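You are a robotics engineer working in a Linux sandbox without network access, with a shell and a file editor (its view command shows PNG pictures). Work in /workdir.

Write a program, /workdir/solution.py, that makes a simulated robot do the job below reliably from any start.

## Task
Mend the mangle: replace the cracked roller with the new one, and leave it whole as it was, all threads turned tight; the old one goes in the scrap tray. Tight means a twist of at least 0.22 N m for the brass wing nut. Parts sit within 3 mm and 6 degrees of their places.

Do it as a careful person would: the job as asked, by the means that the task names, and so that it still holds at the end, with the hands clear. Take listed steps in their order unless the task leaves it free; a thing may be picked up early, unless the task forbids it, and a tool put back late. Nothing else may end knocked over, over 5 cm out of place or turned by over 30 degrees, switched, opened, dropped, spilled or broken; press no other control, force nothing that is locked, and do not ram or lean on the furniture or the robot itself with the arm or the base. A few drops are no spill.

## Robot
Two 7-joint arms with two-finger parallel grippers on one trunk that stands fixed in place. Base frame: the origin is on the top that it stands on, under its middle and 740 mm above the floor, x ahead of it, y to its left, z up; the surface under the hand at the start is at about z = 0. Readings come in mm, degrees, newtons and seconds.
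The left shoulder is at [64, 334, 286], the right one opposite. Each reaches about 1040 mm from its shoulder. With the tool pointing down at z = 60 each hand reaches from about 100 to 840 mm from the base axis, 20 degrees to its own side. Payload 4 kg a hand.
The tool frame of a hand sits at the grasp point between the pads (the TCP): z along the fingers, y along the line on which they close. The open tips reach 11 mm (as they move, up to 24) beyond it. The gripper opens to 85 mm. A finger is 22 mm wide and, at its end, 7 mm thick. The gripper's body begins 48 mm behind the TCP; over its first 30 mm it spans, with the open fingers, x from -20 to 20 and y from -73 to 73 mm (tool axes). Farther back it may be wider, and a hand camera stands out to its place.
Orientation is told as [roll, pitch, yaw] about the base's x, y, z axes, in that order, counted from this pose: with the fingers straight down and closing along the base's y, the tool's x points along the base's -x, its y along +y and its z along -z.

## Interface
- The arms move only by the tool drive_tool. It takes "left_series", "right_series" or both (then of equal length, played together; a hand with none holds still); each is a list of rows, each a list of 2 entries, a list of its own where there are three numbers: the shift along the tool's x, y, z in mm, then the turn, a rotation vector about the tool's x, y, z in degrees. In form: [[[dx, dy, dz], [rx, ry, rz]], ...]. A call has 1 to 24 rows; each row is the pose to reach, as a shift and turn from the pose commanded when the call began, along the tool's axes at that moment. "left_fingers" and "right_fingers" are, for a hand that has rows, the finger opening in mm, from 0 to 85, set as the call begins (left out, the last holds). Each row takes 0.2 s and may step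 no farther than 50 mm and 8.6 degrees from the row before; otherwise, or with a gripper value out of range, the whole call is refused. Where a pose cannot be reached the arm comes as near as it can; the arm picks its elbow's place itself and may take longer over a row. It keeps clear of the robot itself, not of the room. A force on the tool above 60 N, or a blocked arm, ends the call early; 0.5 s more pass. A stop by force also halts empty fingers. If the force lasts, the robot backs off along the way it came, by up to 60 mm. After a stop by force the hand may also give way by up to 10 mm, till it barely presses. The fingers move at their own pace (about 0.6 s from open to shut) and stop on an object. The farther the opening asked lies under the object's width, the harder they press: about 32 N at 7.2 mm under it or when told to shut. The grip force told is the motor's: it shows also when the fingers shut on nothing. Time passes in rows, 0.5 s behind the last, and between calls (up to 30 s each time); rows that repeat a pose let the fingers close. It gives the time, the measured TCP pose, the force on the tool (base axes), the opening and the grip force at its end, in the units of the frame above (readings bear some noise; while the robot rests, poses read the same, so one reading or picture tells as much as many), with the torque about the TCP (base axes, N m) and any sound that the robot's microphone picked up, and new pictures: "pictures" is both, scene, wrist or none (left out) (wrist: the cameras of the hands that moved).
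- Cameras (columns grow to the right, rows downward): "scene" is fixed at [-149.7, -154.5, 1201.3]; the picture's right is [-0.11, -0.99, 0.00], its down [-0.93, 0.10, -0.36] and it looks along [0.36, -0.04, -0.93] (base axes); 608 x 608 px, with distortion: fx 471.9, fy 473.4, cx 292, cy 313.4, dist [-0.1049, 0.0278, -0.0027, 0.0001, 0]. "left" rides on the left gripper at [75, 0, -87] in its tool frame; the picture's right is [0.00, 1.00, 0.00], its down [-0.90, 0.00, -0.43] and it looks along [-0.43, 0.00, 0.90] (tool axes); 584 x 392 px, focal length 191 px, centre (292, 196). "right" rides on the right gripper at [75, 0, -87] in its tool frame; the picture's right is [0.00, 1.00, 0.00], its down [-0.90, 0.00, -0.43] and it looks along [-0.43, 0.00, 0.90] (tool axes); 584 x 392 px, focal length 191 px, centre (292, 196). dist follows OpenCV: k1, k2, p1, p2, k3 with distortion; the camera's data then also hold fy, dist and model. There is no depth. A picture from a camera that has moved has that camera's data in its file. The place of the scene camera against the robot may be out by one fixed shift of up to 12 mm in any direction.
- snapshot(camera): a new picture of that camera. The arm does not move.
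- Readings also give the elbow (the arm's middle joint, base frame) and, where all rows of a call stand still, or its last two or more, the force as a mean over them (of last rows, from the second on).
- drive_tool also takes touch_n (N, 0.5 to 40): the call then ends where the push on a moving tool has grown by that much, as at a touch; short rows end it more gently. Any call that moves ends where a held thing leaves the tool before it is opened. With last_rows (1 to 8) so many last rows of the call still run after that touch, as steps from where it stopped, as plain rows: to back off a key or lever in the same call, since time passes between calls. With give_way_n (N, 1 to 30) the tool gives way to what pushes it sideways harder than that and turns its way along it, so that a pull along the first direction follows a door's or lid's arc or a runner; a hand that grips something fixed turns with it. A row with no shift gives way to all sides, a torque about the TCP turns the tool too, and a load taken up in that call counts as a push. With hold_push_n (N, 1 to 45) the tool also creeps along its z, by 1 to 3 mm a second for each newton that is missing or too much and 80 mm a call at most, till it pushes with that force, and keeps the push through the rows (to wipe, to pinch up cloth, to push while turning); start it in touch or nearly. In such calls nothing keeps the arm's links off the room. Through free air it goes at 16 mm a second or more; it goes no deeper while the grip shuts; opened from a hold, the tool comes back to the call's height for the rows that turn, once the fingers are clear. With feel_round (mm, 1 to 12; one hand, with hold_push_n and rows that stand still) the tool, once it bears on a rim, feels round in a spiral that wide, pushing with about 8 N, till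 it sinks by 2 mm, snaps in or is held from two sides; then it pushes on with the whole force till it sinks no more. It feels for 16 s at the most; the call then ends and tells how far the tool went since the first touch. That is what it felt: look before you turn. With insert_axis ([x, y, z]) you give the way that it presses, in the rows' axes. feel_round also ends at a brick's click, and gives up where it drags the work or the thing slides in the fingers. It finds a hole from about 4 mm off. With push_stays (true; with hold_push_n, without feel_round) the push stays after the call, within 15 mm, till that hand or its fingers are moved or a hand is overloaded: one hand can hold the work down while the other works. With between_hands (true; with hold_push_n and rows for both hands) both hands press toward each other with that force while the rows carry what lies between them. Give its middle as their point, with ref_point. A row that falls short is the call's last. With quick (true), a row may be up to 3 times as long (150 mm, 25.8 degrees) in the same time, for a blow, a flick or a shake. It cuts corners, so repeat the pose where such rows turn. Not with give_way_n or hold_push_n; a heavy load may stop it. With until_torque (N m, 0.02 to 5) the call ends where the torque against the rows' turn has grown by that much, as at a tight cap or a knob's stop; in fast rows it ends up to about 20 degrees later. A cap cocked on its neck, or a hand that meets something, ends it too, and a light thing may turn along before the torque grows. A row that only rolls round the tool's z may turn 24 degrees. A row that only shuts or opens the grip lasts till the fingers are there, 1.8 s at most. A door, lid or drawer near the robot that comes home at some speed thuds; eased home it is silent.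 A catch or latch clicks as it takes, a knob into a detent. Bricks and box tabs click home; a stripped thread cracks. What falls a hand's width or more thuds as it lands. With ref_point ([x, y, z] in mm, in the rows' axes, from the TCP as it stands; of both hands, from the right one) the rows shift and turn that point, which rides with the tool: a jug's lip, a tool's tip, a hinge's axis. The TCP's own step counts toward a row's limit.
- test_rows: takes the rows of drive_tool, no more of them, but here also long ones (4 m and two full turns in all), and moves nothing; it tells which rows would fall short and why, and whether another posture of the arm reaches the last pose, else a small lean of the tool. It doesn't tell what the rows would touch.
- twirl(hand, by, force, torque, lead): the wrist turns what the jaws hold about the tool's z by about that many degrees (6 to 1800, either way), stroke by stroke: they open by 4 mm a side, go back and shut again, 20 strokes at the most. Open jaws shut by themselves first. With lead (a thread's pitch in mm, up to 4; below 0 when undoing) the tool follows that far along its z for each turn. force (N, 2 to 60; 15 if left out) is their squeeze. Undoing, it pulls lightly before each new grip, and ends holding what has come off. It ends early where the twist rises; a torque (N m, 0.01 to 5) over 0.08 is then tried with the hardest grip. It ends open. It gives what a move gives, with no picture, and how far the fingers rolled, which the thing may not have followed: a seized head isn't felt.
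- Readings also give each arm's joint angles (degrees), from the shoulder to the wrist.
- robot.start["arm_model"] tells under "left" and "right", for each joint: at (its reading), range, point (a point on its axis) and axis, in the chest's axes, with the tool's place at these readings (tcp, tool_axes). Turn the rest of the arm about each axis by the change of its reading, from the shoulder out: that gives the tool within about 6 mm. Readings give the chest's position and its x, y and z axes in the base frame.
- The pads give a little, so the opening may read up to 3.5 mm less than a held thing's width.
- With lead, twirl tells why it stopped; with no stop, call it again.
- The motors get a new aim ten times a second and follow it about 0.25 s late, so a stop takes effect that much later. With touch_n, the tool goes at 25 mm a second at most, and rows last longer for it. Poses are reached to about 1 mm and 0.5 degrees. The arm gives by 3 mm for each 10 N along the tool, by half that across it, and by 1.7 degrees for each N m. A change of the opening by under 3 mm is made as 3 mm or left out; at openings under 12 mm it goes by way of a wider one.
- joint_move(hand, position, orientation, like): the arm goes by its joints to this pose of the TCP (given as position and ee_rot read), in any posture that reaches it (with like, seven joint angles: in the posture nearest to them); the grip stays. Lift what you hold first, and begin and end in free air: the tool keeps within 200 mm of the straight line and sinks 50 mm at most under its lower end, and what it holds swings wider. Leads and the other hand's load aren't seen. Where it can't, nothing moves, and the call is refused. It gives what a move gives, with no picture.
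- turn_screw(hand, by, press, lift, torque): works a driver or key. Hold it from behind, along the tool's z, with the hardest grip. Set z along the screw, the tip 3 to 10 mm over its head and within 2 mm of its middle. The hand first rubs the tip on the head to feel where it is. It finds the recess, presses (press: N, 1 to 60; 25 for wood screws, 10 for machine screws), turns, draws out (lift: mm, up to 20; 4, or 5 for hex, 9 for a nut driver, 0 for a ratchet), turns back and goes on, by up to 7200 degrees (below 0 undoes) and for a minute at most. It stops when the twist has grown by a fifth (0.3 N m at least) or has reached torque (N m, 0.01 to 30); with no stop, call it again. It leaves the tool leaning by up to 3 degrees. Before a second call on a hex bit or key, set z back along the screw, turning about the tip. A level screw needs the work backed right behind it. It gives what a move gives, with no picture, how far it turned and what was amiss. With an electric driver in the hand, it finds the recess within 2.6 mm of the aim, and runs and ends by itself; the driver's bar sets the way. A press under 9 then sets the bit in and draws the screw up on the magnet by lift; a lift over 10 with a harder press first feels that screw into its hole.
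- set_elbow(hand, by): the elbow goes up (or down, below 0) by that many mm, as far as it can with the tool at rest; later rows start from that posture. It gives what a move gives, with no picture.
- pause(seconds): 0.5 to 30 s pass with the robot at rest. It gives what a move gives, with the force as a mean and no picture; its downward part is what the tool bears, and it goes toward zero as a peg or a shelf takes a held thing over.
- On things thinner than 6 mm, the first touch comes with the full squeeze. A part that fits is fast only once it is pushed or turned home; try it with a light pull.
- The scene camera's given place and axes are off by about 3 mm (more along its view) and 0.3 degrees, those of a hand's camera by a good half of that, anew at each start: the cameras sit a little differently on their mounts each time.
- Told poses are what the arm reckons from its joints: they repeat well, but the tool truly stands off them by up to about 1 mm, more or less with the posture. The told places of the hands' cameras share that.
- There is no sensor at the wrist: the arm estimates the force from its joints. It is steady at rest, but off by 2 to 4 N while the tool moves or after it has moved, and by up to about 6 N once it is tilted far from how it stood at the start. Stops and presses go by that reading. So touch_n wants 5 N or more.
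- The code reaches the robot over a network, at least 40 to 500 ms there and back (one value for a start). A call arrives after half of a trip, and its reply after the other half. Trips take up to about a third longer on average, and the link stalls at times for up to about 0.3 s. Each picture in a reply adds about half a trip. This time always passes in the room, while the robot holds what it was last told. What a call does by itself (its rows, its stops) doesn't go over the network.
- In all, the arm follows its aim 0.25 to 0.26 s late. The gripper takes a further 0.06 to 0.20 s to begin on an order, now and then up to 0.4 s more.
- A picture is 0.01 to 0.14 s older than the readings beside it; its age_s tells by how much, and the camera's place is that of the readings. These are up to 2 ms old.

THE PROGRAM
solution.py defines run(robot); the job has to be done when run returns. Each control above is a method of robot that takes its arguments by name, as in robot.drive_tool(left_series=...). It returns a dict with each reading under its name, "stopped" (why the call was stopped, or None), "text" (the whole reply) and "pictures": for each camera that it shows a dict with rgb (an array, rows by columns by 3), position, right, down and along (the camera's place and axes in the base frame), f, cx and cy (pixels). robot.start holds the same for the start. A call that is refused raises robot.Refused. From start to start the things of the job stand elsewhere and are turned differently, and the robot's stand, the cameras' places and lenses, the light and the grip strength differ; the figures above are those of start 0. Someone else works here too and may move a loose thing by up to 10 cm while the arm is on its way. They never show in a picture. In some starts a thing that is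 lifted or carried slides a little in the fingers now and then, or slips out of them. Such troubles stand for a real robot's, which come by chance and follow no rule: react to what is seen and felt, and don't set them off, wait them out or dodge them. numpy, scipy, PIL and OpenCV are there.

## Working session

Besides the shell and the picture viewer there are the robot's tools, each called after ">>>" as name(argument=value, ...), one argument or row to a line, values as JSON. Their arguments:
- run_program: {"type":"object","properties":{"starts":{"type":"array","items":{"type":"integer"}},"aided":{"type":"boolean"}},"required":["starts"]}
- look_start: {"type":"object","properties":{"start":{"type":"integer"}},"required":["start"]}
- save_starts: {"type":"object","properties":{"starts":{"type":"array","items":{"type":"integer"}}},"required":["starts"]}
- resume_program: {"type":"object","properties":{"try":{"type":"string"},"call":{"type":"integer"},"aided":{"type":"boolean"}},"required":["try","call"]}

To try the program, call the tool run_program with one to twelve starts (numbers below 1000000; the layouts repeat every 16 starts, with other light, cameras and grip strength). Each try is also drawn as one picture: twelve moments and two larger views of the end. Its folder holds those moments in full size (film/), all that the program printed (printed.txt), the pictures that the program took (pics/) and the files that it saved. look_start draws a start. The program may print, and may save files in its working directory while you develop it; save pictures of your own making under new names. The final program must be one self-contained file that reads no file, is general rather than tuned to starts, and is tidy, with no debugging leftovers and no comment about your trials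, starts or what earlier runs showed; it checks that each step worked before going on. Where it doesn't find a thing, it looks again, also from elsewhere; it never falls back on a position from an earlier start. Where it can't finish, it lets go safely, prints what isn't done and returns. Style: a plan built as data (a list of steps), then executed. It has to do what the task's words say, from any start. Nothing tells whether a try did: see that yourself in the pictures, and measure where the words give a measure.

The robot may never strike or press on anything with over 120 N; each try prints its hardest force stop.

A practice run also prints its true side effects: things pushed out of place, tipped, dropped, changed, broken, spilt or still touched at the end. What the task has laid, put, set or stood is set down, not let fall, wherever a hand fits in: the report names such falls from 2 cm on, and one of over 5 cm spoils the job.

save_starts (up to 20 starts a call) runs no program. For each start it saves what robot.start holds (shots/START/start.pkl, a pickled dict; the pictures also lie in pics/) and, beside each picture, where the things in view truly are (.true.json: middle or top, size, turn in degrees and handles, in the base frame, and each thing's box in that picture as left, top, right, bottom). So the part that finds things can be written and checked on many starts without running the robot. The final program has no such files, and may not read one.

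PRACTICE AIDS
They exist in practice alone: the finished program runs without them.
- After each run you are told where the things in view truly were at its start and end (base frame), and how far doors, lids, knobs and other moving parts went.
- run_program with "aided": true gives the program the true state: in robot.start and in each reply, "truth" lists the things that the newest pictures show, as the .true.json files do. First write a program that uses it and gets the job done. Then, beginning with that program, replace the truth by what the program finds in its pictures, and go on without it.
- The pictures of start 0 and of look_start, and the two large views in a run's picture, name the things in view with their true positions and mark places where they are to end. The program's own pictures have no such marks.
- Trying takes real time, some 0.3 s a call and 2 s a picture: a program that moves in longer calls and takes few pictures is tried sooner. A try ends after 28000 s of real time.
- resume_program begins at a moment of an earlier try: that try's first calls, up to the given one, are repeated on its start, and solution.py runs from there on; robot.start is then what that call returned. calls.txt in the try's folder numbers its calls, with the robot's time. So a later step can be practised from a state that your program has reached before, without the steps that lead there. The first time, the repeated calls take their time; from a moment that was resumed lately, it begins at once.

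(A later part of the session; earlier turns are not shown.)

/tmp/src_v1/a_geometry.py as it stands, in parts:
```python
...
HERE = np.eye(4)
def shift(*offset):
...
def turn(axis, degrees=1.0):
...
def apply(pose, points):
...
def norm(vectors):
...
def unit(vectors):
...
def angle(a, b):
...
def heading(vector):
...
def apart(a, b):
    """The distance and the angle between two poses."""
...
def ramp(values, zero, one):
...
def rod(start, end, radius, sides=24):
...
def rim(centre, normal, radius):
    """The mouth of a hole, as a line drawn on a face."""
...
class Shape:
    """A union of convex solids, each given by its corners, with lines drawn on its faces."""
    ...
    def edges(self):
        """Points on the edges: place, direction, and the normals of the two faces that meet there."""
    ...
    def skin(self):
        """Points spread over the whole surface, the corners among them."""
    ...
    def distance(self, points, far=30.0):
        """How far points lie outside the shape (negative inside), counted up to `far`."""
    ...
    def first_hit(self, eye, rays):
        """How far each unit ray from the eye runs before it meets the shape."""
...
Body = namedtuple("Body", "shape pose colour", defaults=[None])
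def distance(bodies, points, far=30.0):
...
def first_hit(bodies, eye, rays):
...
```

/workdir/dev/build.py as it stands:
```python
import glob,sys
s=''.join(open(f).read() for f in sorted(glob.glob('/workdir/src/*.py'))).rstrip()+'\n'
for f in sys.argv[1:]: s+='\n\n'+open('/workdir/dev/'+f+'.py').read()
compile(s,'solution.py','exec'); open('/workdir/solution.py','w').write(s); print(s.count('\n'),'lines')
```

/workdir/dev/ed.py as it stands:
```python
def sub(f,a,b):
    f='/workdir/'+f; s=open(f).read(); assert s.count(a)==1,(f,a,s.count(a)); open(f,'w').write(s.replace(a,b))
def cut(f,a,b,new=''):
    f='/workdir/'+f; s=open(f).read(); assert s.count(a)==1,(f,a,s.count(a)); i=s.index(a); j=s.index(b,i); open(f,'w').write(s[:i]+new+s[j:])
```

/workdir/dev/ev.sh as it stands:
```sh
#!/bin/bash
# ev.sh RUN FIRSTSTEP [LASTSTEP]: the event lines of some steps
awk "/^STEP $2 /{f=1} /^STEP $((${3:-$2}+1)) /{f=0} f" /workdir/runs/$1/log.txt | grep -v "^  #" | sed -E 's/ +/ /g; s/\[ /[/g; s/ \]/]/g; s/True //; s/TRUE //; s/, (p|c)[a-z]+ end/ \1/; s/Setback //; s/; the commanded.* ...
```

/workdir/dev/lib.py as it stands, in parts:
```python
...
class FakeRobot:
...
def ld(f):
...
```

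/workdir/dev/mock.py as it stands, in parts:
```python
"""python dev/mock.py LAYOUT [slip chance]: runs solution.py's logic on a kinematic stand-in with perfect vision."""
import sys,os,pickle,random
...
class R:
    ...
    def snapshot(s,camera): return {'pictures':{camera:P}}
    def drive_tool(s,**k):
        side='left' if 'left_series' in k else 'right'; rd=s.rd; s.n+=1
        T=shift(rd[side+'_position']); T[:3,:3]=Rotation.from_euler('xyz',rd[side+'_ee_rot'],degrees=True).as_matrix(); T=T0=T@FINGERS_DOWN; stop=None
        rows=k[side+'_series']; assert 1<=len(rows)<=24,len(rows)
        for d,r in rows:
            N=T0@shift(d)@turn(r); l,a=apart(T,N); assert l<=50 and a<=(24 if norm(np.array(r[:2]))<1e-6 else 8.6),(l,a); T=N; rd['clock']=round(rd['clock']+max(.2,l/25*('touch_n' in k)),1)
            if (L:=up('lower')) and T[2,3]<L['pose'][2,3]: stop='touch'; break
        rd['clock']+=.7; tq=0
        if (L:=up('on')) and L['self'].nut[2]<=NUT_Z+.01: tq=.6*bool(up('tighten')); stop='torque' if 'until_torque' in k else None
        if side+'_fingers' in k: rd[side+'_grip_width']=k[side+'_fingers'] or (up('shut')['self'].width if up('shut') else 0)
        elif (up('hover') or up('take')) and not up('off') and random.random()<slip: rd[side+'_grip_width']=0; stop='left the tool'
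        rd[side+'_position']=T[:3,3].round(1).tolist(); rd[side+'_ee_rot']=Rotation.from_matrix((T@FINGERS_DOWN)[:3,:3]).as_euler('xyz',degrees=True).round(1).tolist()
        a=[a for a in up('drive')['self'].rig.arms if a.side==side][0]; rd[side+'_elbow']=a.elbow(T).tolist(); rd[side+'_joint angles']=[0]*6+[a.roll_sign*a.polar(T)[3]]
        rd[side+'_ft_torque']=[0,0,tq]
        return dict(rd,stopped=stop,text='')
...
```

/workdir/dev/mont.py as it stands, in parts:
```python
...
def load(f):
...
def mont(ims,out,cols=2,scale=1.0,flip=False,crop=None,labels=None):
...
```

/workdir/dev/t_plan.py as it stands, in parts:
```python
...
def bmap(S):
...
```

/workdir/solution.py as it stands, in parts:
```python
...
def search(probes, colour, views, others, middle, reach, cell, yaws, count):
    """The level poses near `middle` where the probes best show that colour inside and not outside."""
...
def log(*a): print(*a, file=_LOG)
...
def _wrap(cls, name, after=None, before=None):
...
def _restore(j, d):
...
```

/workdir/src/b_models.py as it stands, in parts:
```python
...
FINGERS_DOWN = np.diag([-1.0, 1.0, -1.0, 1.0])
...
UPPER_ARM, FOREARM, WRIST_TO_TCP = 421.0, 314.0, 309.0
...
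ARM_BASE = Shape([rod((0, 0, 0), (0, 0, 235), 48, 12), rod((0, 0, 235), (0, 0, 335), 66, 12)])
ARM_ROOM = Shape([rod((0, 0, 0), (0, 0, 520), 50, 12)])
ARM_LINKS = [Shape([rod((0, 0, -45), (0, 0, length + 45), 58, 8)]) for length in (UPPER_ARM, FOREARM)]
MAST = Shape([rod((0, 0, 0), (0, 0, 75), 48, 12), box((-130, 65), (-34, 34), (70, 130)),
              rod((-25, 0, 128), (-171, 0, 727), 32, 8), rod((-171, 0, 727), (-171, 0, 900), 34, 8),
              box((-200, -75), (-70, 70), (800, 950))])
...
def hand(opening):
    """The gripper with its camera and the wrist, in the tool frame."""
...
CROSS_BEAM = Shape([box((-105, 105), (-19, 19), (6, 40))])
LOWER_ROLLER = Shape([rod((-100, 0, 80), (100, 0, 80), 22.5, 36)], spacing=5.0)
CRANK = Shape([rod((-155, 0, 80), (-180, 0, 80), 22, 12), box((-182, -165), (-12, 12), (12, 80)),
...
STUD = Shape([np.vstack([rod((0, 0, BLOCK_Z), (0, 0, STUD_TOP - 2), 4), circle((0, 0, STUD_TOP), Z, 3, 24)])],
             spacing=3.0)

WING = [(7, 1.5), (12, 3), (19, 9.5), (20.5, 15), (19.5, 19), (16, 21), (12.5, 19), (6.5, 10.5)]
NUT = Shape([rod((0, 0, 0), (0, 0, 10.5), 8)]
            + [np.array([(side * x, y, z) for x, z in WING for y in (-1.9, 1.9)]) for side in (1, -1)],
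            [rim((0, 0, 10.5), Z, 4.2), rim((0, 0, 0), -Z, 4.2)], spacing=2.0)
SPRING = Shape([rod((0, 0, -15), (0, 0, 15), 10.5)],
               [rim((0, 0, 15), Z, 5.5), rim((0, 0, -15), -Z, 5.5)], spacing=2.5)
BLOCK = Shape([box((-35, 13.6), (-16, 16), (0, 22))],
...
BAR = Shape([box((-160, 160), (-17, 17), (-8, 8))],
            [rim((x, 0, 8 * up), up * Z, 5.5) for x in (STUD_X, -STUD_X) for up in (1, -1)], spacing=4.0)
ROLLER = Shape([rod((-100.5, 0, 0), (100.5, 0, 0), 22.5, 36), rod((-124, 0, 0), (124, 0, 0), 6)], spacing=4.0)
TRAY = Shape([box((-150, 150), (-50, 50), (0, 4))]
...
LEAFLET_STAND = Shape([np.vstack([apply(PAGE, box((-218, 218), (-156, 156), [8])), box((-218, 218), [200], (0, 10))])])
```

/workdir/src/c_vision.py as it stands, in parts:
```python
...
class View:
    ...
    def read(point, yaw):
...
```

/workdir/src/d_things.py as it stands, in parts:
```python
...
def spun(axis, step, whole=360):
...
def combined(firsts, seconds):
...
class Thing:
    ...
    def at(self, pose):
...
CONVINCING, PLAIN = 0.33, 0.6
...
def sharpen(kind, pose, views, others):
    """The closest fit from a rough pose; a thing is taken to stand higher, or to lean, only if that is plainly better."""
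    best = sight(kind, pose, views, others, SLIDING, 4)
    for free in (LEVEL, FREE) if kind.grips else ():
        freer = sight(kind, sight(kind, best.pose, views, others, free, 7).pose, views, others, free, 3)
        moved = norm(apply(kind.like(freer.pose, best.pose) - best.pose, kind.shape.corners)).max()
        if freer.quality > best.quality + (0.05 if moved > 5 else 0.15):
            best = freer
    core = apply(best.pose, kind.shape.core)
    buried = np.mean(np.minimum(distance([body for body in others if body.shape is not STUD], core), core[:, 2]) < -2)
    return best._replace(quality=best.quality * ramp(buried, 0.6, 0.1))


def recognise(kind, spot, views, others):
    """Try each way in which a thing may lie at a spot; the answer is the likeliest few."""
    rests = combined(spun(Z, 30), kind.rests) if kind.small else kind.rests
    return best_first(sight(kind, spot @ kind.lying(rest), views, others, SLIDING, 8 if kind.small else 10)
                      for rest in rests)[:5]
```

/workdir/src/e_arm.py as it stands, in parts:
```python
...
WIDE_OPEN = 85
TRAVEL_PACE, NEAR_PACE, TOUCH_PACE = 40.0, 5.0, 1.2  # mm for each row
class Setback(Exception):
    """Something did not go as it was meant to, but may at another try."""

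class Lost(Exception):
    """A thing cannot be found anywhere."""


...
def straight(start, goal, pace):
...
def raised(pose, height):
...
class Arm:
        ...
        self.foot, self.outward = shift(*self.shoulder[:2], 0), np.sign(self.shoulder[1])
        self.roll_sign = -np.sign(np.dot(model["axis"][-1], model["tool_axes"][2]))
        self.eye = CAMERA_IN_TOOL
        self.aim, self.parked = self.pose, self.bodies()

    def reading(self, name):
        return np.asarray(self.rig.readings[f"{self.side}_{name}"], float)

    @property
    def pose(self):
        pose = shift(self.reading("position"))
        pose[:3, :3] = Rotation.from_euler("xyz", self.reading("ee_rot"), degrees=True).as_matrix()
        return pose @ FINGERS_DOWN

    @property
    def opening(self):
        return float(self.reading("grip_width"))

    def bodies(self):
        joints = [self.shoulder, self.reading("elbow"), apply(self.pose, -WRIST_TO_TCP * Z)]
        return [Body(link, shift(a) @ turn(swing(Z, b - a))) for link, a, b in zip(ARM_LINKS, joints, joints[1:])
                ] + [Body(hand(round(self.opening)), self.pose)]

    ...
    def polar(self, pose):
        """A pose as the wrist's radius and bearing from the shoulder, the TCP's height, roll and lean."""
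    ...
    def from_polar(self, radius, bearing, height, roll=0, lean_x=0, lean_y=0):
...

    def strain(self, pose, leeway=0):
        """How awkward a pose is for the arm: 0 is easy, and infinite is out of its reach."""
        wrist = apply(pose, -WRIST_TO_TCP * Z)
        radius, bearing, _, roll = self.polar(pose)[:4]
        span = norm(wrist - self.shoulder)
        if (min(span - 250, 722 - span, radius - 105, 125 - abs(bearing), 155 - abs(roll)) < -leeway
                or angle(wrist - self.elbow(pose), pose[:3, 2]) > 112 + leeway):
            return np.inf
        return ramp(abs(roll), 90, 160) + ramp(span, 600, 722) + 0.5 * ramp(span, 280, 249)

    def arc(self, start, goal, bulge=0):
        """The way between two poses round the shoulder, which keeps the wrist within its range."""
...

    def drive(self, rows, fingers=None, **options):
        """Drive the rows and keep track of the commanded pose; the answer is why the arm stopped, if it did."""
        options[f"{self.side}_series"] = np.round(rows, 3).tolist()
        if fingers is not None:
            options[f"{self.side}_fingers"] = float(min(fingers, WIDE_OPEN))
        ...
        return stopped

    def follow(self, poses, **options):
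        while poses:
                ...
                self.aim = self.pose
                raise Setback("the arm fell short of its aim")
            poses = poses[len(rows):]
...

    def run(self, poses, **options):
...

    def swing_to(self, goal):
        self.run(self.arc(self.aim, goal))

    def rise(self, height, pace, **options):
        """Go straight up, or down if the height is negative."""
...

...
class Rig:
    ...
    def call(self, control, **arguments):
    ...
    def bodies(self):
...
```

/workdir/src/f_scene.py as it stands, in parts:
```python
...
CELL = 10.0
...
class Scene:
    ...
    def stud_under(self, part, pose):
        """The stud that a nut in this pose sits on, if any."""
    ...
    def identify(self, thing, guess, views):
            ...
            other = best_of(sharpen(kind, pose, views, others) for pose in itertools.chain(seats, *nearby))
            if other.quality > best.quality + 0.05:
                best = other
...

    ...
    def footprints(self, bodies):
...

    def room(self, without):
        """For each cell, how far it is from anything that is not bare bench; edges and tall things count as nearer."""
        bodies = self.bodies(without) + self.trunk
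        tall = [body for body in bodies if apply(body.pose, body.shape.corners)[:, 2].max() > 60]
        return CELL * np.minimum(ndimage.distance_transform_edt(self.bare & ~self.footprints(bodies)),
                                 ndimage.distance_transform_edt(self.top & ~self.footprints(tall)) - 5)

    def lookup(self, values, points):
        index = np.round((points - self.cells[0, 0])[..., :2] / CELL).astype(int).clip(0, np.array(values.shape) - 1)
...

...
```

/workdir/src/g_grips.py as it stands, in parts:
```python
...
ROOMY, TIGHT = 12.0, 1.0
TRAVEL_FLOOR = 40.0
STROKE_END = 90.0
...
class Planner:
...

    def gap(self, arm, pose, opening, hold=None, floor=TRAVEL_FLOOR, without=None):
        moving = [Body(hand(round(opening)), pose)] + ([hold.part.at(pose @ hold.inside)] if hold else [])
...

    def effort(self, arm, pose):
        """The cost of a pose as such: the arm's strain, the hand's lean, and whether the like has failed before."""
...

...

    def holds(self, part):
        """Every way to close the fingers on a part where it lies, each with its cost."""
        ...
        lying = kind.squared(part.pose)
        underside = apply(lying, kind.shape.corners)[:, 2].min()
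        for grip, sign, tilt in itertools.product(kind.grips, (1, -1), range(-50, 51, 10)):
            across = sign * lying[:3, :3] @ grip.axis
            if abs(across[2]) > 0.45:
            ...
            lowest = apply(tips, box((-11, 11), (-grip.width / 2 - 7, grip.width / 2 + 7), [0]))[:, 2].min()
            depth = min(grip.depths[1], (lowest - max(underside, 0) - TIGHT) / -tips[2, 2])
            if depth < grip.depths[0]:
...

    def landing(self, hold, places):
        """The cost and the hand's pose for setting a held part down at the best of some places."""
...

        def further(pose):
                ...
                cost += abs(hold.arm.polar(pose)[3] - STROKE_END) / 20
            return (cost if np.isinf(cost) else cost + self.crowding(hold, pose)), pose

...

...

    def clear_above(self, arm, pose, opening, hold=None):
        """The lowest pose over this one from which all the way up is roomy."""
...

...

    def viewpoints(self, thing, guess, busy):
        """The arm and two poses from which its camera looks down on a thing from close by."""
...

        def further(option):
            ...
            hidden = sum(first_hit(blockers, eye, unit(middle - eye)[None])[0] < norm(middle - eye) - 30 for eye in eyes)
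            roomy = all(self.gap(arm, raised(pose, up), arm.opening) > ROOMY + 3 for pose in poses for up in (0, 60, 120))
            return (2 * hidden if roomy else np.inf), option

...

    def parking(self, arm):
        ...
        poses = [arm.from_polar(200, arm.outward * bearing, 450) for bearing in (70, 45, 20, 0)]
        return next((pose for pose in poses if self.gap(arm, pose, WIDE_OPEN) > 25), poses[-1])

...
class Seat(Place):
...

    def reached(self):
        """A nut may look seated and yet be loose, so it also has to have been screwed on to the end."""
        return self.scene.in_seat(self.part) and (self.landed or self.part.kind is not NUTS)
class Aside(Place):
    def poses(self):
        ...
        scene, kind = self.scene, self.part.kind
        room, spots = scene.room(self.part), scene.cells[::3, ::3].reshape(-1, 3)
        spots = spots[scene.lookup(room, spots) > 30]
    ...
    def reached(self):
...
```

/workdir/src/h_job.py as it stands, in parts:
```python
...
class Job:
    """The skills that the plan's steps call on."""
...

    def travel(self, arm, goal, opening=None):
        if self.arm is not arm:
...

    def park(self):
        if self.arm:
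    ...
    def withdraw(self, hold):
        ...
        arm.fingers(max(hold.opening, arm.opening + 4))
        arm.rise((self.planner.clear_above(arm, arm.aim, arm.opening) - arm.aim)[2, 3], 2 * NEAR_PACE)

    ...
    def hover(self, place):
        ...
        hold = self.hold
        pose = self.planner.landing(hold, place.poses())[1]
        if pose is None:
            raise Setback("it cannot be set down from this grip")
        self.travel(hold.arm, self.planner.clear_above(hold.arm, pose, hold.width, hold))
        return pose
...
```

```bash
cd /workdir && cat >> dev/lib.py <<'E'
def job_at(run,step,pic):
    v=ld(f'{run}/{pic}'); j=Job(FakeRobot(v.rig.readings)); d=pickle.load(open(f'/workdir/runs/{run}/step{step}.pkl','rb'))
    S=j.scene; S.walls,S.bare,S.top=d['walls'],d['bare'],d['top']; S.mangle=v.state['mangle']
    for n,p in v.state['poses'].items(): S.things[n].pose=p
    S.clutter=[Body(LEAFLET_STAND if c is None else Shape([c]),p,col) for c,p,col in d['clutter']]
    j.arm=next((a for a in j.rig.arms if a.side==v.side),None); return j
def plot(j,extra=(),out=None,k=0.7):
    S=j.scene; im=np.full((int(800*k),int(1700*k),3),255,np.uint8)
    f=lambda p:np.column_stack([(850-p[:,1])*k,(650-p[:,0])*k]).round().astype(np.int32)
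    for m,c in ((S.top,(230,230,230)),(S.bare,(200,230,200))):
        for q in f(S.cells[m]): cv2.rectangle(im,tuple(map(int,q-4)),tuple(map(int,q+4)),c,-1)
    for B,c in ((S.bodies()+j.rig.trunk,(0,0,0)),(extra,(255,0,0))):
        for b in B:
            for h in b.shape.hulls: cv2.polylines(im,[cv2.convexHull(f(apply(b.pose,h.points)))],True,c,1)
    if out: cv2.imwrite(out,im[...,::-1])
    return im
E
python - <<'E'
exec(open('/workdir/dev/ed.py').read())
f='src/b_models.py'
sub(f,"WING = [(7, 1.5), (12, 3), (19, 9.5), (20.5, 15), (19.5, 19), (16, 21), (12.5, 19), (6.5, 10.5)]","WING = [(7.5, 1.5), (12, 3), (19, 9.5), (20.3, 15), (18.7, 19.3), (16, 21), (11.6, 19), (7, 11)]")
sub(f,"rod((0, 0, 0), (0, 0, 10.5), 8)","rod((0, 0, 0), (0, 0, 11), 8)")
sub(f,"rim((0, 0, 10.5), Z, 4.2)","rim((0, 0, 11), Z, 4.2)")
sub(f,"rim((0, 0, 15), Z, 5.5), rim((0, 0, -15), -Z, 5.5)","rim((0, 0, 15), Z, 5), rim((0, 0, -15), -Z, 5)")
sub(f,"up * Z, 5.5)","up * Z, 5)")
sub(f,"rod((-100.5, 0, 0), (100.5, 0, 0), 22.5, 36), rod((-124, 0, 0), (124, 0, 0), 6)","rod((-99, 0, 0), (99, 0, 0), 22.5, 36), rod((-124, 0, 0), (124, 0, 0), 5.7)")
sub(f,"rod((-100, 0, 80), (100, 0, 80), 22.5, 36)","rod((-99, 0, 80), (99, 0, 80), 22.5, 36)")
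E
awk '/^STEP 12 /{f=1} f' runs/014_start14/log.txt | sed -n 2,22p | cut -c1-200
```

```text
  #333 drive r travel<park<travel n10 t694.0 p[128.4,-518.2,450.2] r[0.0,-0.2,110.0] F[-0.7,-0.7,-2.3] Tz0.01 w54.0 g0.1 q[-142,38,-137,91,27,116,-59] ez622 
  #334 drive l travel<inspect<locate n24 t700.5 p[239.4,-87.8,196.1] r[0.4,-0.2,23.6] F[1.2,-1.3,-0.3] Tz-0.07 w85.3 g0.0 q[60,27,-10,94,6,60,85] ez662 
  #335 drive l travel<inspect<locate n4 t702.1 p[185.2,-203.3,158.3] r[0.0,0.1,0.2] F[1.3,-0.5,-0.7] Tz-0.2 w85.3 g0.0 q[68,41,-15,77,11,64,95] ez606 
  #336 drive l travel<inspect<locate n3 t704.1 p[184.0,-204.9,118.9] r[0.1,0.0,0.2] F[0.9,-1.3,-0.9] Tz-0.17 w85.3 g0.0 q[69,44,-15,80,12,59,94] ez592 
  #337 PIC v056 left picture<look<inspect
  #338 drive l travel<inspect<locate n5 t706.0 p[153.9,-85.4,118.9] r[0.0,0.0,0.2] F[3.0,-1.4,-0.2] Tz-0.1 w85.3 g0.1 q[66,30,-15,106,11,45,92] ez650 
  #339 PIC v057 left picture<look<inspect
ID new roller True q0.49 max0.49 n4 [ 113.6 -144.9   22.5] yaw 87.3 tilt 0.0 TRUE err [ 0.6  2.1 -0.5] yaw 87.0 tilt 0
TAKE new roller left w45 [ 113.2 -152.9   34. ] polar [485.5 -83.7  34.   -9.    0.   -0. ] #339
  #340 drive l travel<take<bring n12 t710.2 p[112.8,-153.2,181.2] r[0.0,-0.3,87.1] F[2.1,-0.7,-0.8] Tz-0.12 w65.1 g0.1 q[88,31,7,89,-4,60,13] ez647 
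  #341 drive l take<bring<skill n24 t715.7 p[113.7,-152.4,65.8] r[0.0,-0.2,87.5] F[2.8,-2.4,-0.4] Tz-0.07 w65.1 g0.0 q[88,40,6,97,-6,43,14] ez606 
  #342 drive l take<bring<skill n7 t717.8 p[113.6,-152.8,33.9] r[0.0,-0.2,87.5] F[1.8,1.1,1.2] Tz-0.13 w65.1 g0.1 q[87,44,6,98,-6,39,14] ez589 
  #343 drive l fingers<shut<take n1 t719.5 p[113.5,-152.5,34.3] r[0.0,-0.1,87.5] F[0.0,0.2,1.6] Tz-0.17 w44.7 g35.1 q[87,44,6,98,-6,39,14] ez590 
  #344 drive l take<bring<skill n24 t725.1 p[113.5,-152.8,150.7] r[0.1,0.0,87.4] F[0.6,-0.9,-6.7] Tz-0.17 w44.7 g34.9 q[87,33,6,92,-4,55,12] ez640 
  #345 drive l take<bring<skill n24 t730.8 p[113.4,-152.4,270.4] r[0.1,0.0,87.4] F[3.5,0.6,-5.4] Tz-0.25 w44.7 g34.7 q[88,26,7,80,-3,74,12] ez665 
  #346 drive l take<bring<skill n13 t734.0 p[112.9,-152.4,331.9] r[0.1,0.0,87.4] F[0.2,-0.2,-6.0] Tz-0.15 w44.7 g34.6 q[88,24,7,71,-3,85,11] ez670 
PUT new roller Seat #346
!! put: Setback there is no clear way
PUT new roller Aside #346
!! put: Setback it cannot be set down from this grip
PUT new roller Aside #346
```

```bash
cd /workdir && cat > /tmp/a.py <<'E'
import sys; sys.path.insert(0,'/workdir/dev')
from lib import *
j=job_at('014_start14',12,'v057'); a=plot(j,j.rig.arms[1].parked)
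j=job_at('014_start9',14,'v057'); b=plot(j,j.rig.arms[0].parked)
mont([a,b],'/workdir/dev/a.png',1,0.8)
E
python /tmp/a.py
```

```text
(no output)
```

View /workdir/dev/a.png

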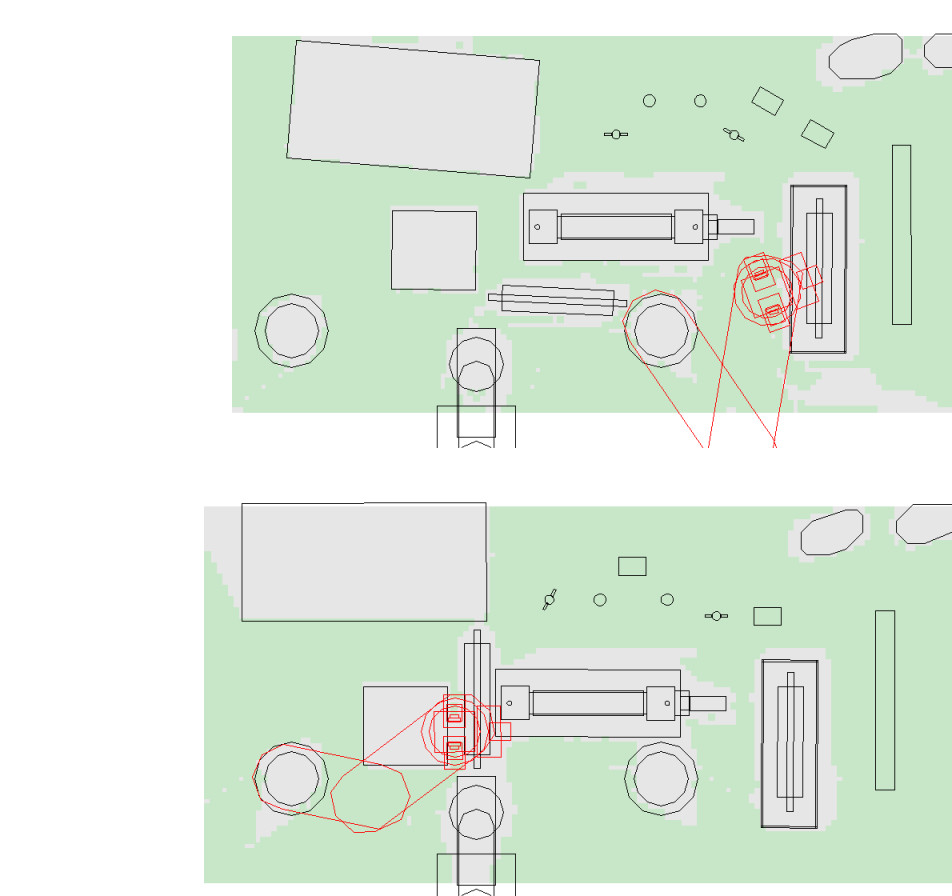

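```bash
cd /workdir && dev/ev.sh 014_start9 14 | head -16; grep -h "^!!" runs/014_start*/log.txt | sed -E 's/row [0-9]+//; s/; the comm.*//' | cut -c1-100 | sort | uniq -c | sort -rn; cat dev/t_plan.py | head -40
```

```text
STEP 14 refit the block p #383 t822.8 cpu77
ID block p q0.65 max0.65 n1 [439.7 -268.3 0.] yaw 90.0 tilt 0.0 err [-0.3 0. 0.] yaw 90.0 tilt 0
TAKE block p right w32 [439.7 -277.3 34.6] polar [383.2 7.9 34.6 82.1 0. -0.] #387
!! take: the fingers shut to 0 mm, not 32 mm
ID block p q0.0 max0.65 n7 [499. -282.7 0.] yaw 91.6 tilt 0.0 err [-0.7 -0.4 0.] yaw 92.0 tilt 0
TAKE block p right w49 [491.5 -293.6 24.4] polar [278.8 6.6 24.4 -5. -2.6 -29.9] #396
PUT block p Aside #402
HOLD q0.61 slid0.63 d[0.2 -0.5 0.6] r[0. -0. 0.6] err [-0.4 -0.2 0.9] yaw 179.0 tilt 0
!! put: it has slipped out of the fingers
ID block p q0.0 max0.55 n7 [240.4 350.4 22.] yaw 171.7 tilt 180.0 err [-0.1 -0.1 0.] yaw 172.0 tilt 180
TAKE block p right w49 [248.9 335. 22.7] polar [457.7 70.3 22.7 11.4 9.9 -49.] #417
!! take: the arm fell short of its aim
!! locate: the arm fell short of its aim
ID block p q0.61 max0.61 n1 [238.9 351.2 22.] yaw 171.7 tilt 180.0 err [-1.5 0.6 0.] yaw 172.0 tilt 180
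TAKE block p right w49 [247.5 335.8 22.7] polar [457.9 70.5 22.7 11.2 9.7 -49.] #426
!! take: the arm fell short of its aim
     35 !! locate: Setback the arm fell short of its aim
     26 !! put: Setback it cannot be set down from this grip
      6 !! put: Setback there is no clear way
      4 !! take: Setback stopped in  (right hand): the held thing left the tool
      3 !! take: Setback the arm fell short of its aim
      2 !! take: Setback the fingers shut to 0 mm, not 21 mm
      1 !! take: Setback the fingers shut to 0 mm, not 32 mm
      1 !! take: Setback the fingers shut to 0 mm, not 15 mm
      1 !! put: Setback it has slipped out of the fingers
import sys; sys.path.insert(0,'/workdir/dev')
from lib import *
def setup(s):
    v=ld(f'011_start{s}/v003'); rig=v.rig; S=Scene(rig.trunk)
    S.mangle,P,C,S.walls,S.bare,S.top=pickle.load(open(f'/tmp/scene{s}.pkl','rb'))
    for n,p in P.items(): S.things[n].pose=p
    S.clutter=[Body(LEAFLET_STAND if c is None else Shape([c]),p) for c,p in C]
    pl=Planner(rig,S)
    for a in rig.arms:
        T=pl.parking(a); a.aim=T; j=[a.shoulder,a.elbow(T),apply(T,-WRIST_TO_TCP*Z)]
        a.parked=[Body(l,shift(x)@turn(swing(Z,y-x))) for l,x,y in zip(ARM_LINKS,j,j[1:])]+[Body(hand(85),T)]
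    return rig,S,pl
def pp(a,T): return f"{T[:3,3].round().astype(int)}{a.polar(T)[[0,3,4,5]].round().astype(int)}".replace('  ',' ').replace('  ',' ')
def bmap(S):
    r=S.room(None); im=np.repeat(np.clip(60+r*3,0,255)[...,None],3,2).astype(np.uint8); im[~S.bare]=(0,0,120); im[~S.top]=0; im[S.footprints(S.bodies()+S.trunk)]=(220,60,0); return im[::-1,::-1]
if __name__=='__main__':
  ims=[]
  for s in map(int,sys.argv[1:]):
    rig,S,pl=setup(s); busy=None; print('==',s,[round(a.polar(a.aim)[1]) for a in rig.arms])
    for st in PLAN:
        if st.skill is not Job.bring: continue
        n,P=st.arguments; part=S.things[n]; t=time.time()
        for _ in range(3):
            vp=pl.viewpoints(part,part.pose,busy); busy=vp[0]
            for stop in (P(S,part),Aside(S,part)):
                c=pl.pick(part,stop.poses(),busy)
                if c: break
            if not c: print(n,'NONE'); break
            h,T=c; a=h.arm; busy=a; cost,L=pl.landing(h,stop.poses())
            a.aim=pl.clear_above(a,T,h.width,h); G=pl.clear_above(a,L,h.width,h)
            try: w=pl.way(a,G,h.width,h); w=round(w[0][-1][2,3])
            except Setback: w='NOWAY'
            if cost>2.5 or angle(T[:3,2],-Z)>5 or angle(L[:3,2],-Z)>5 or w=='NOWAY' or time.time()-t>6 or (G-L)[2,3]>110 or (a.aim-T)[2,3]>110 or vp[1][0][2,3]-T[2,3]>110: print(n[:3]+n[-9:-8],type(stop).__name__[:2],vp[0].side[0],int(vp[1][0][2,3]),a.side[0],h.opening,pp(a,T),'->',pp(a,L),f'c{cost:.1f} up{(a.aim-T)[2,3]:.0f} {(G-L)[2,3]:.0f} h{w} {time.time()-t:.1f}s')
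            part.pose=L@h.inside; a.aim=G
            if isinstance(stop,P): break
    ims.append(bmap(S))
  mont(ims,f'/workdir/dev/p{sys.argv[1]}.png',3,1.8,labels=sys.argv[1:])
```

```bash
cd /workdir && awk '/#402 /{f=1} /#413 /{f=0} f' runs/014_start9/log.txt | sed -E 's/ q\[.*\] ez[0-9]+//; s/drive //' | cut -c1-220
```

```text
  #402 r take<bring<skill n13 t861.9 p[491.9,-294.0,82.9] r[0.0,30.0,-178.2] F[0.0,0.2,-3.6] Tz-0.19 w48.8 g39.5 
PUT block, plain end Aside #402
  #403 r travel<hover<put n24 t867.7 p[230.0,252.7,334.8] r[0.1,30.1,-90.3] F[-1.9,-0.6,-3.1] Tz-0.15 w48.8 g39.6 
  #404 PIC v070 right picture<look<put
HOLD q0.61 slid0.63 d[ 0.2 -0.5  0.6] r[ 0.  -0.   0.6] TRUE err [-0.4 -0.2  0.9] yaw 179.0 tilt 0
  #405 r travel<hover<put n1 t869.2 p[231.3,251.5,335.0] r[0.1,30.1,-89.5] F[-1.5,-0.5,-3.8] Tz-0.06 w48.8 g39.9 
  #406 r rise<lower<put n24 t874.8 p[231.2,251.9,307.7] r[0.1,30.1,-89.5] F[-1.0,0.6,-0.9] Tz0.08 w48.8 g39.6 
  #407 r rise<lower<put n1 t875.7 p[231.4,252.0,307.0] r[0.1,30.1,-89.5] F[-1.0,0.3,-1.3] Tz0.1 w48.8 g39.6 
  #408 r rise<lower<put n24 t881.2 p[231.2,251.8,189.9] r[0.1,30.1,-89.5] F[-2.1,-0.5,-1.6] Tz-0.15 w48.8 g39.5 
  #409 r rise<lower<put n24 t883.7 p[230.8,251.9,140.5] r[0.7,30.0,-89.1] F[-0.8,-0.5,0.6] Tz0.01 w17.2 g2.9 heard: thud | stopped in row 11 (right hand): the held thing left the tool; the commanded pose is now the measu
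!! put: Setback it has slipped out of the fingers
  #410 r fingers<withdraw<let_go n1 t885.2 p[230.8,251.8,141.1] r[0.7,30.0,-89.1] F[-1.2,-0.1,0.1] Tz-0.03 w68.9 g0.0 
  #411 r rise<withdraw<let_go n20 t889.9 p[230.5,251.6,331.0] r[0.7,30.0,-89.1] F[-1.4,-0.6,-1.5] Tz-0.13 w68.9 g0.1 
  #412 r travel<park<travel n24 t896.0 p[312.0,-363.2,400.7] r[-2.5,12.3,176.2] F[-0.1,-0.5,-2.0] Tz-0.01 w68.9 g0.1 
```

```bash
cd /workdir && cp -r src /tmp/src_v2 && python - <<'E'
exec(open('/workdir/dev/ed.py').read())
f='src/d_things.py'
cut(f,"    core = apply(best.pose, kind.shape.core)\n    buried","\n\ndef recognise",'''    return best._replace(quality=best.quality * credible(kind.shape, best.pose, views, others))


def credible(shape, pose, views, others):
    """From 0 to 1: a thing cannot lie inside something else, nor be recognised where it is hidden."""
    core, solid = apply(pose, shape.core), [body for body in others if body.shape is not STUD]
    buried = np.mean(np.minimum(distance(solid, core), core[:, 2]) < -2)
    shown = np.mean([first_hit(solid, view.eye, unit(core - view.eye)) > norm(core - view.eye) for view in views])
    return ramp(buried, 0.6, 0.1) * ramp(shown, 0.15, 0.5)
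''')
f='src/f_scene.py'
sub(f,"other.quality > best.quality + 0.05:","other.quality > best.quality + (0.1 if best.quality >= CONVINCING else 0):")
cut(f,"    def room(self, without):","    def lookup",'''    def room(self, without):
        """For each cell, how far it is from what is not bare bench, from tall things and from the bench's edges."""
        bodies = self.bodies(without) + self.trunk
        tall = [body for body in bodies if apply(body.pose, body.shape.corners)[:, 2].max() > 60]
        return [CELL * ndimage.distance_transform_edt(free)
                for free in (self.bare & ~self.footprints(bodies), ~self.footprints(tall), self.top)]

''')
f='src/b_models.py'
sub(f,"ARM_LINKS = [","HAND_ROOM = Shape([rod((0, 0, 70), (0, 0, -380), 130, 12)])\nARM_LINKS = [")
f='src/e_arm.py'
sub(f,"class Lost(Exception):",'''class Stuck(Setback):
    """An arm cannot go a way from the posture that it is in."""


class Lost(Exception):''')
sub(f,"    def bodies(self):\n        joints",'''    @property
    def wound_up(self):
        """Whether the shoulder's joints have turned against each other till one is near its end."""
        return abs(self.reading("joint angles")[:3]).max() > 160

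    def bodies(self):
        joints''')
sub(f,"    def strain(self",'''    def upright(self, bearing, roll):
        """A pose in which the upper arm can stand straight up."""
        return self.from_polar(FOREARM, bearing, self.shoulder[2] + UPPER_ARM - WRIST_TO_TCP, roll)

    def strain(self''')
cut(f,"    def drive(self, rows","        if fingers is not None",'''    def drive(self, rows, fingers=None, tested=False, **options):
        """Drive the rows and keep track of the commanded pose; the answer is why the arm stopped, if it did."""
        options[f"{self.side}_series"] = np.round(rows, 3).tolist()
        if tested and self.rig.call("test_rows", **options).get(f"{self.side} hand would fall short"):
            raise Stuck("the arm cannot go that way")
''')
sub(f,'raise Setback("the arm fell short of its aim")','raise Stuck("the arm fell short of its aim")')
cut(f,"    def swing_to(self, goal):","    def rise",'''    def unwind(self, goal):
        """Go by the joints to a pose high above everything, in the plainest posture that reaches it."""
        _, bearing, _, roll = self.polar(goal)[:4]
        turned = Rotation.from_matrix((goal @ FINGERS_DOWN)[:3, :3]).as_euler("xyz", degrees=True)
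        with contextlib.suppress(Setback):
            self.rig.call("set_elbow", hand=self.side, by=200)
        self.rig.call("joint_move", hand=self.side, position=goal[:3, 3].tolist(), orientation=turned.tolist(),
                      like=np.array([bearing, 0, 0, 90, 0, 90, self.roll_sign * roll]).tolist())
        self.aim = self.pose

    def swing_to(self, goal):
        try:
            self.run(self.arc(self.aim, goal), tested=True)
        except Stuck:
            self.unwind(goal)

''')
f='src/g_grips.py'
cut(f,"    def gap(self, arm, pose","    def holds(self",'''    def gap(self, pose, opening, hold, obstacles, floor=TRAVEL_FLOOR):
        moving = [Body(hand(round(opening)), pose)] + ([hold.part.at(pose @ hold.inside)] if hold else [])
        return self.scene.gap(moving, obstacles, floor)

    def obstacles(self, arm, without=None):
        other = self.rig.other(arm)
        return self.scene.bodies(without) + [Body(MAST, HERE), Body(ARM_ROOM, arm.foot), Body(ARM_BASE, other.foot),
                                             Body(HAND_ROOM, other.parked[-1].pose), *other.parked[:-1]]

    def effort(self, arm, pose):
        """The cost of a pose as such: the arm's strain, the hand's lean, and whether the like has failed before."""
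        failed = sum(ramp(norm((pose - where)[:2, 3]), 70, 20) * ramp(apart(pose, where)[1], 25, 5)
                     for who, where in self.failures if who is arm)
        return arm.strain(pose) + angle(pose[:3, 2], -Z) / 20 + 2 * failed

    def crowding(self, hold, pose, least=TIGHT):
        """The cost of the open hand's way down to a part and up again; on a stud it has to swing round, too."""
        arm, part = hold.arm, hold.part
        poses = [raised(pose, height) for height in (0, 12, 30, 55, 90, 130, 175, 225) if pose[2, 3] + height < 310]
        if self.scene.stud_under(part, pose @ hold.inside):
            radius, bearing, height, roll, *lean = arm.polar(pose)
            if norm(lean) > 5 or abs(roll) > STROKE_END + 15:
                return np.inf
            poses += [arm.from_polar(radius, bearing, height, share * STROKE_END) for share in (-1, -0.5, 0, 0.5, 1)]
        gap, obstacles = np.inf, self.obstacles(arm, part)
        for step in poses:
            gap = min(gap, self.gap(step, hold.opening, None, obstacles, floor=-ROOMY))
            if gap < least or np.isinf(arm.strain(step)):
                return np.inf
        lowest = apply(pose, hand(hold.width).corners)[:, 2].min()
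        return np.inf if lowest < least - TIGHT else max(7 - gap, 0) / 3

''')
sub(f,"        underside = apply(lying, kind.shape.corners)[:, 2].min()\n","""        underside = apply(lying, kind.shape.corners)[:, 2].min()
        lying, bottom = raised(lying, max(-underside, 0)), (underside + TIGHT if underside > 3 else 0.3)
""")
sub(f,"(lowest - max(underside, 0) - TIGHT)","(lowest - bottom)")
sub(f,"def landing(self, hold, places):","def landing(self, hold, places, least=TIGHT):")
sub(f,"cost + self.crowding(hold, pose)), pose","cost + self.crowding(hold, pose, least)), pose")
cut(f,"    def clear_above(self","    def viewpoints",'''    def clear_above(self, pose, opening, hold=None):
        """The lowest pose over this one from which all the way up is roomy."""
        heights, bodies = np.arange(10, max(330 - pose[2, 3], 20), 6)[::-1], self.scene.bodies(hold and hold.part)
        crowded = (height for height in heights if self.gap(raised(pose, height), opening, hold, bodies) < ROOMY + 1)
        return raised(pose, next(crowded, 4) + 6)

    def way(self, arm, goal, opening, hold):
        """The three legs of the lowest clear way to a goal: up, across and down."""
        ends, obstacles = (arm.aim, goal), self.obstacles(arm, hold and hold.part)
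        gaps = [min(self.gap(end, opening, hold, obstacles), ROOMY) for end in ends]

        def clear(poses, needed):
            return (all(np.isfinite(arm.strain(pose, leeway=4)) for pose in poses)
                    and all(self.gap(pose, opening, hold, obstacles) >= needed for pose in poses))

        def overhead(end, gap, height, needed):
            """A roomy pose at that height over an end of the way, or a little aside where something overhangs it."""
            rise = max(height - end[2, 3], 0)
            for aside in [0 * X] + [min(rise / 4, 30) * side[:3, 0] for side in spun(Z, 45)]:
                top = shift(aside + rise * Z) @ end
                if clear([top], needed) and clear(straight(end, top, TRAVEL_PACE), min(gap, needed) - 2):
                    yield top

        for needed in (ROOMY, ROOMY / 3, min(gaps) - 1):
            tops = [None, None]
            for height in np.arange(min(end[2, 3] for end in ends), 500, 20):
                up, over = tops = [next(overhead(end, gap, height, needed), top) for end, gap, top in zip(ends, gaps, tops)]
                for bulge in () if up is None or over is None else (0, 120, -120):
                    if clear(across := arm.arc(up, over, bulge), needed):
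                        return straight(arm.aim, up, TRAVEL_PACE / 2), across, straight(over, goal, TRAVEL_PACE / 2)
        raise Stuck("there is no clear way")

''')
sub(f,"""            roomy = all(self.gap(arm, raised(pose, up), arm.opening) > ROOMY + 3 for pose in poses for up in (0, 60, 120))
""","""            roomy = all(self.roomy(arm, raised(pose, up), ROOMY + 3) for pose in poses for up in (0, 60, 120))
""")
sub(f,"    def effort(self, arm, pose):",'''    def roomy(self, arm, pose, margin, hold=None):
        return self.gap(pose, arm.opening, hold, self.obstacles(arm, hold and hold.part)) > margin

    def effort(self, arm, pose):''')
sub(f,"if self.gap(arm, pose, WIDE_OPEN) > 25)","if self.roomy(arm, pose, 25))")
cut(f,"        room, spots = scene.room(self.part)","    def reached(self):\n        return apply(self.part.pose",'''        rooms, spots = scene.room(self.part), scene.cells[::2, ::2].reshape(-1, 3)
        spots = spots[scene.lookup(rooms[0], spots) > 25]
        remote = norm((spots - (scene.mangle @ self.part.seat)[:3, 3])[:, :2]) / 300
        poses = []
        for rotation in combined(spun(Z, 30), kind.rests + kind.settling):
            lying = kind.lying(turn(Z, heading(scene.mangle[:, 0])) @ rotation)
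            outline = spots[:, None] + apply(lying, kind.shape.skin[::12])
            free, from_tall, from_edge = [scene.lookup(room, outline).min(1) for room in rooms]
            costs = (remote + angle(lying[:3, 2], Z) / 5 + 1.5 * ramp(free, 45, 15) + 3 * ramp(from_tall, 100, 15)
                     + 2 * ramp(from_edge, 140, 15) + 50 * (free < 15))
            poses += [(costs[at], shift(spots[at]) @ lying) for at in np.argsort(costs)[np.arange(9) ** 3 // 3]]
        least = min(cost for cost, _ in poses)
        return [(cost - least, pose) for cost, pose in poses if cost < 50]

''')
sub(f,"np.argsort(costs)[np.arange(9) ** 3 // 3]","np.argsort(costs)[[0, 2, 6, 12, 20, 35, 55, 90, 140]]")
f='src/h_job.py'
cut(f,"    def travel(self, arm","    def park(self)",'''    def cross(self, arm, goal, opening=None):
        up, across, down = self.planner.way(arm, goal, max(opening or 0, arm.opening), self.hold)
        for leg, fingers in ((up, None), (across, opening), (down, None)):
            if leg is across or apart(arm.aim, leg[-1])[0] > 1:
                arm.run(leg, fingers=fingers, tested=leg is across and len(leg) > 1)

    def unwind(self, arm, goal):
        """Undo the winding of the shoulder, as near to the goal as the arm can stand upright."""
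        for share, roll in itertools.product((1, 0.5, 0), (0, 90)):
            pose = arm.upright(share * arm.polar(goal)[1], roll)
            with contextlib.suppress(Stuck):
                if self.planner.roomy(arm, pose, 25, self.hold):
                    self.cross(arm, pose)
                    arm.unwind(pose)
                    return

    def travel(self, arm, goal, opening=None):
        if self.arm is not arm:
            self.park()
        self.arm = arm
        with contextlib.suppress(Stuck):
            self.cross(arm, goal, opening)
            if not arm.wound_up:
                return
        self.unwind(arm, goal)
        try:
            self.cross(arm, goal, opening)
        except Stuck:
            self.planner.failures.append((arm, goal))
            raise

''')
s=open('/workdir/'+f).read()
s=s.replace("clear_above(arm, ","clear_above(").replace("clear_above(hold.arm, ","clear_above(")
s=s.replace("self.planner.landing(hold, place.poses())[1]","self.planner.landing(hold, place.poses(), least=-3)[1]")
open('/workdir/'+f,'w').write(s)
f='dev/mock.py'
sub(f,"    def drive_tool(s,**k):","""    def test_rows(s,**k): return {'text':'','left hand would fall short':random.random()<slip,'right hand would fall short':random.random()<slip}
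    def set_elbow(s,**k): return dict(s.rd,stopped=None,text='')
    def joint_move(s,hand,position,orientation,like): s.rd[hand+'_position']=position; s.rd[hand+'_ee_rot']=orientation; return dict(s.rd,stopped=None,text='')
    def drive_tool(s,**k):""")
E
sed -i 's/pl.clear_above(a,/pl.clear_above(/g' dev/t_plan.py
python dev/build.py hook spy && (time python dev/t_plan.py 0 1 2 3 4 5) > /tmp/o1 2>&1 & cd /workdir; (python dev/t_plan.py 7 8 9 11 14 15) > /tmp/o2 2>&1; wait; cat /tmp/o1 /tmp/o2
```

```text
1791 lines
== 0 [0, -70]
newe Se l 119 l 65 [193 -57 34][335 80 8 -14] -> [ 246 -205 137][516 -21 -4 -9] c0.7 up124 100 h258 3.5s
Traceback (most recent call last):
  File "/workdir/dev/t_plan.py", line 36, in <module>
    ims.append(bmap(S))
               ~~~~^^^
  File "/workdir/dev/t_plan.py", line 15, in bmap
    r=S.room(None); im=np.repeat(np.clip(60+r*3,0,255)[...,None],3,2).astype(np.uint8); im[~S.bare]=(0,0,120); im[~S.top]=0; im[S.footprints(S.bodies()+S.trunk)]=(220,60,0); return im[::-1,::-1]
                                         ~~^~~~
TypeError: unsupported operand type(s) for +: 'int' and 'list'

real	0m23.677s
user	0m23.336s
sys	0m0.098s
== 7 [20, -70]
sprc As r 196 r 41 [ 198 -342 182][192 4 -1 10] -> [ 370 -267 34][331 69 -9 4] c0.7 up76 58 h258 1.0s
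bloc As r 178 r 52 [ 195 -344 157][217 -39 19 23] -> [ 350 -563 31][485 -37 18 24] c2.3 up94 58 h251 5.3s
crae Sc r 312 r 54 [ 195 -191 137][235 35 -6 8] -> [ 129 -563 38][262 63 -9 5] c0.9 up88 52 h225 1.3s
bloc Se r 92 r 52 [ 350 -563 31][485 -37 18 24] -> [ 195 -344 157][217 -39 19 23] c2.6 up58 94 h189 1.9s
sprc Se r 88 r 41 [ 373 -268 34][370 16 -3 10] -> [ 198 -342 182][192 4 -1 10] c0.8 up58 76 h92 1.0s
crae Sc r 163 r 54 [ 129 -563 38][262 63 -9 5] -> [ 129 -563 38][262 63 -9 5] c0.9 up52 52 h90 1.0s
Traceback (most recent call last):
  File "/workdir/dev/t_plan.py", line 36, in <module>
    ims.append(bmap(S))
               ~~~~^^^
  File "/workdir/dev/t_plan.py", line 15, in bmap
    r=S.room(None); im=np.repeat(np.clip(60+r*3,0,255)[...,None],3,2).astype(np.uint8); im[~S.bare]=(0,0,120); im[~S.top]=0; im[S.footprints(S.bodies()+S.trunk)]=(220,60,0); return im[::-1,::-1]
                                         ~~^~~~
TypeError: unsupported operand type(s) for +: 'int' and 'list'
```

```bash
cd /workdir && python - <<'E'
exec(open('/workdir/dev/ed.py').read())
sub('dev/t_plan.py',"r=S.room(None);","r=S.room(None)[0];")
sub('dev/t_plan.py',"    ims.append(bmap(S))\n","        if n=='new roller': ims.append(bmap(S))\n")
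E
(python dev/t_plan.py 1 2 3 4 5) > /tmp/o1 2>&1 & cd /workdir; (python dev/t_plan.py 8 9 11 14 15) > /tmp/o2 2>&1; wait; cat /tmp/o1 /tmp/o2 | grep -v "^crae\|^spr.*Se\|^blo.*Se" | cut -c1-130
```

```text
== 1 [0, -70]
sprc As r 196 r 41 [ 197 -340 182][191 3 -1 10] -> [ 370 -327 34][315 80 -10 2] c0.7 up76 58 h258 1.0s
bloc As r 178 r 52 [ 194 -343 157][214 -39 19 23] -> [ 350 -603 31][517 -34 17 25] c2.2 up94 58 h251 5.7s
newe Se r 164 r 65 [ 83 107 39][438 -80 0 0] -> [ 194 -191 137][193 44 0 0] c0.5 up52 100 h271 1.4s
== 2 [70, -20]
newe Se r 159 r 65 [ 89 143 34][420 -56 7 -10] -> [246 158 137][522 21 0 0] c0.0 up58 100 h92 0.8s
== 3 [0, -70]
== 4 [0, -70]
== 5 [0, -70]
pres As r 455 r 54 [ 194 -256 204][153 61 0 0] -> [ 235 -830 26][530 71 0 0] c0.0 up46 58 h250 2.3s
bloc As r 178 r 52 [ 194 -437 160][209 -40 6 8] -> [ 373 -625 34][421 96 -10 -1] c0.8 up94 58 h254 2.5s
newe Se r 164 l 65 [196 -10 39][326 44 7 -7] -> [ 194 -291 137][583 -13 -2 -10] c0.8 up52 100 h271 2.8s
== 8 [0, -70]
bloc As r 178 r 52 [ 196 -386 160][175 -51 8 6] -> [ 390 -476 34][386 -59 9 5] c0.8 up94 58 h254 3.0s
newe Se l 119 l 65 [218 -33 34][335 70 -4 -11] -> [ 196 -258 137][604 -13 0 0] c0.2 up124 100 h258 1.4s
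== 9 [0, -70]
sprc As r 196 r 41 [ 197 -340 182][191 3 0 10] -> [ 370 -327 34][315 79 -10 2] c0.7 up76 58 h258 1.0s
bloc As r 178 l 52 [ 194 -323 159][563 -14 -5 -19] -> [ 370 -264 33][578 -33 -11 -17] c1.5 up94 58 h291 4.8s
newe Se l 119 l 65 [211 4 33][251 53 -15 -19] -> [ 194 -207 137][553 -14 0 0] c0.0 up118 100 h271 2.0s
== 11 [70, -20]
newe Se l 269 l 65 [337 260 33][418 -77 4 26] -> [245 123 137][320 -36 6 8] c0.7 up58 88 h231 2.3s
== 14 [0, -70]
newe Se r 159 l 65 [ 110 -153 34][485 -9 0 0] -> [ 244 -257 137][615 -17 0 0] c0.3 up58 100 h232 1.4s
== 15 [0, -70]
```

```bash
cd /workdir && cat > dev/mkres.py <<'E'
"""python dev/mkres.py RUN STEP LAST [PIC|-] [extra dev modules]: builds solution.py to be resumed at that step (or picture)."""
import sys,pickle,base64,zlib,subprocess,re
run,step,last=sys.argv[1],int(sys.argv[2]),int(sys.argv[3])
d=pickle.load(open(f'/workdir/runs/{run}/step{step}.pkl','rb'))
if len(sys.argv)>4 and sys.argv[4]!='-':
    p=pickle.load(open(f'/workdir/runs/{run}/{sys.argv[4]}.pkl','rb')); d.update(p['state']); d['arm']=p['side']
    d['call']=int(re.search(r'#(\d+) PIC '+sys.argv[4],open(f'/workdir/runs/{run}/log.txt').read())[1])
b=base64.b64encode(zlib.compress(pickle.dumps(d))).decode()
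open('/workdir/dev/res.py','w').write(f'''import base64, zlib
_D = _pk.loads(zlib.decompress(base64.b64decode("{b}")))
_wrap(Job, '__init__', lambda r, c, j, robot: _restore(j, _D))
PLAN = PLAN[{step}:{last+1}]
''')
subprocess.run(['python','/workdir/dev/build.py','hook','spy','res',*sys.argv[5:]]); print('resume at call',d['call'])
E
python dev/build.py hook spy; (python dev/mock.py 14 0.03 | tail -5) & (python dev/mock.py 2 0.02 | tail -5); wait; grep -h "CRASH" -A12 /tmp/mock14/log.txt /tmp/mock2/log.txt | head -30; python dev/mkres.py 014_start15 6 6; sed -n 203,207p runs/014_start15/calls.txt;  grep -E "#20[45] " runs/014_start15/log.txt | cut -c1-80
```

```text
1791 lines
Trying again with the block, crank end: left the tool
The mangle is mended.
518 calls 1068 s
Trying again with the block, crank end: left the tool
The mangle is mended.
526 calls 1098 s
1797 lines
resume at call 204
203 414.8 s drive_tool
204 415.0 s snapshot
205 417.9 s drive_tool
206 423.2 s drive_tool
207 424.2 s drive_tool
  #204 PIC v028 right picture<look<inspect
STEP 6 take off the spring, plain end #204 t414.8 cpu29
  #205 drive r travel<inspect<locate n7 t417.9 p[161.2,-689.2,246.9] r[0.1,0.4,8
```

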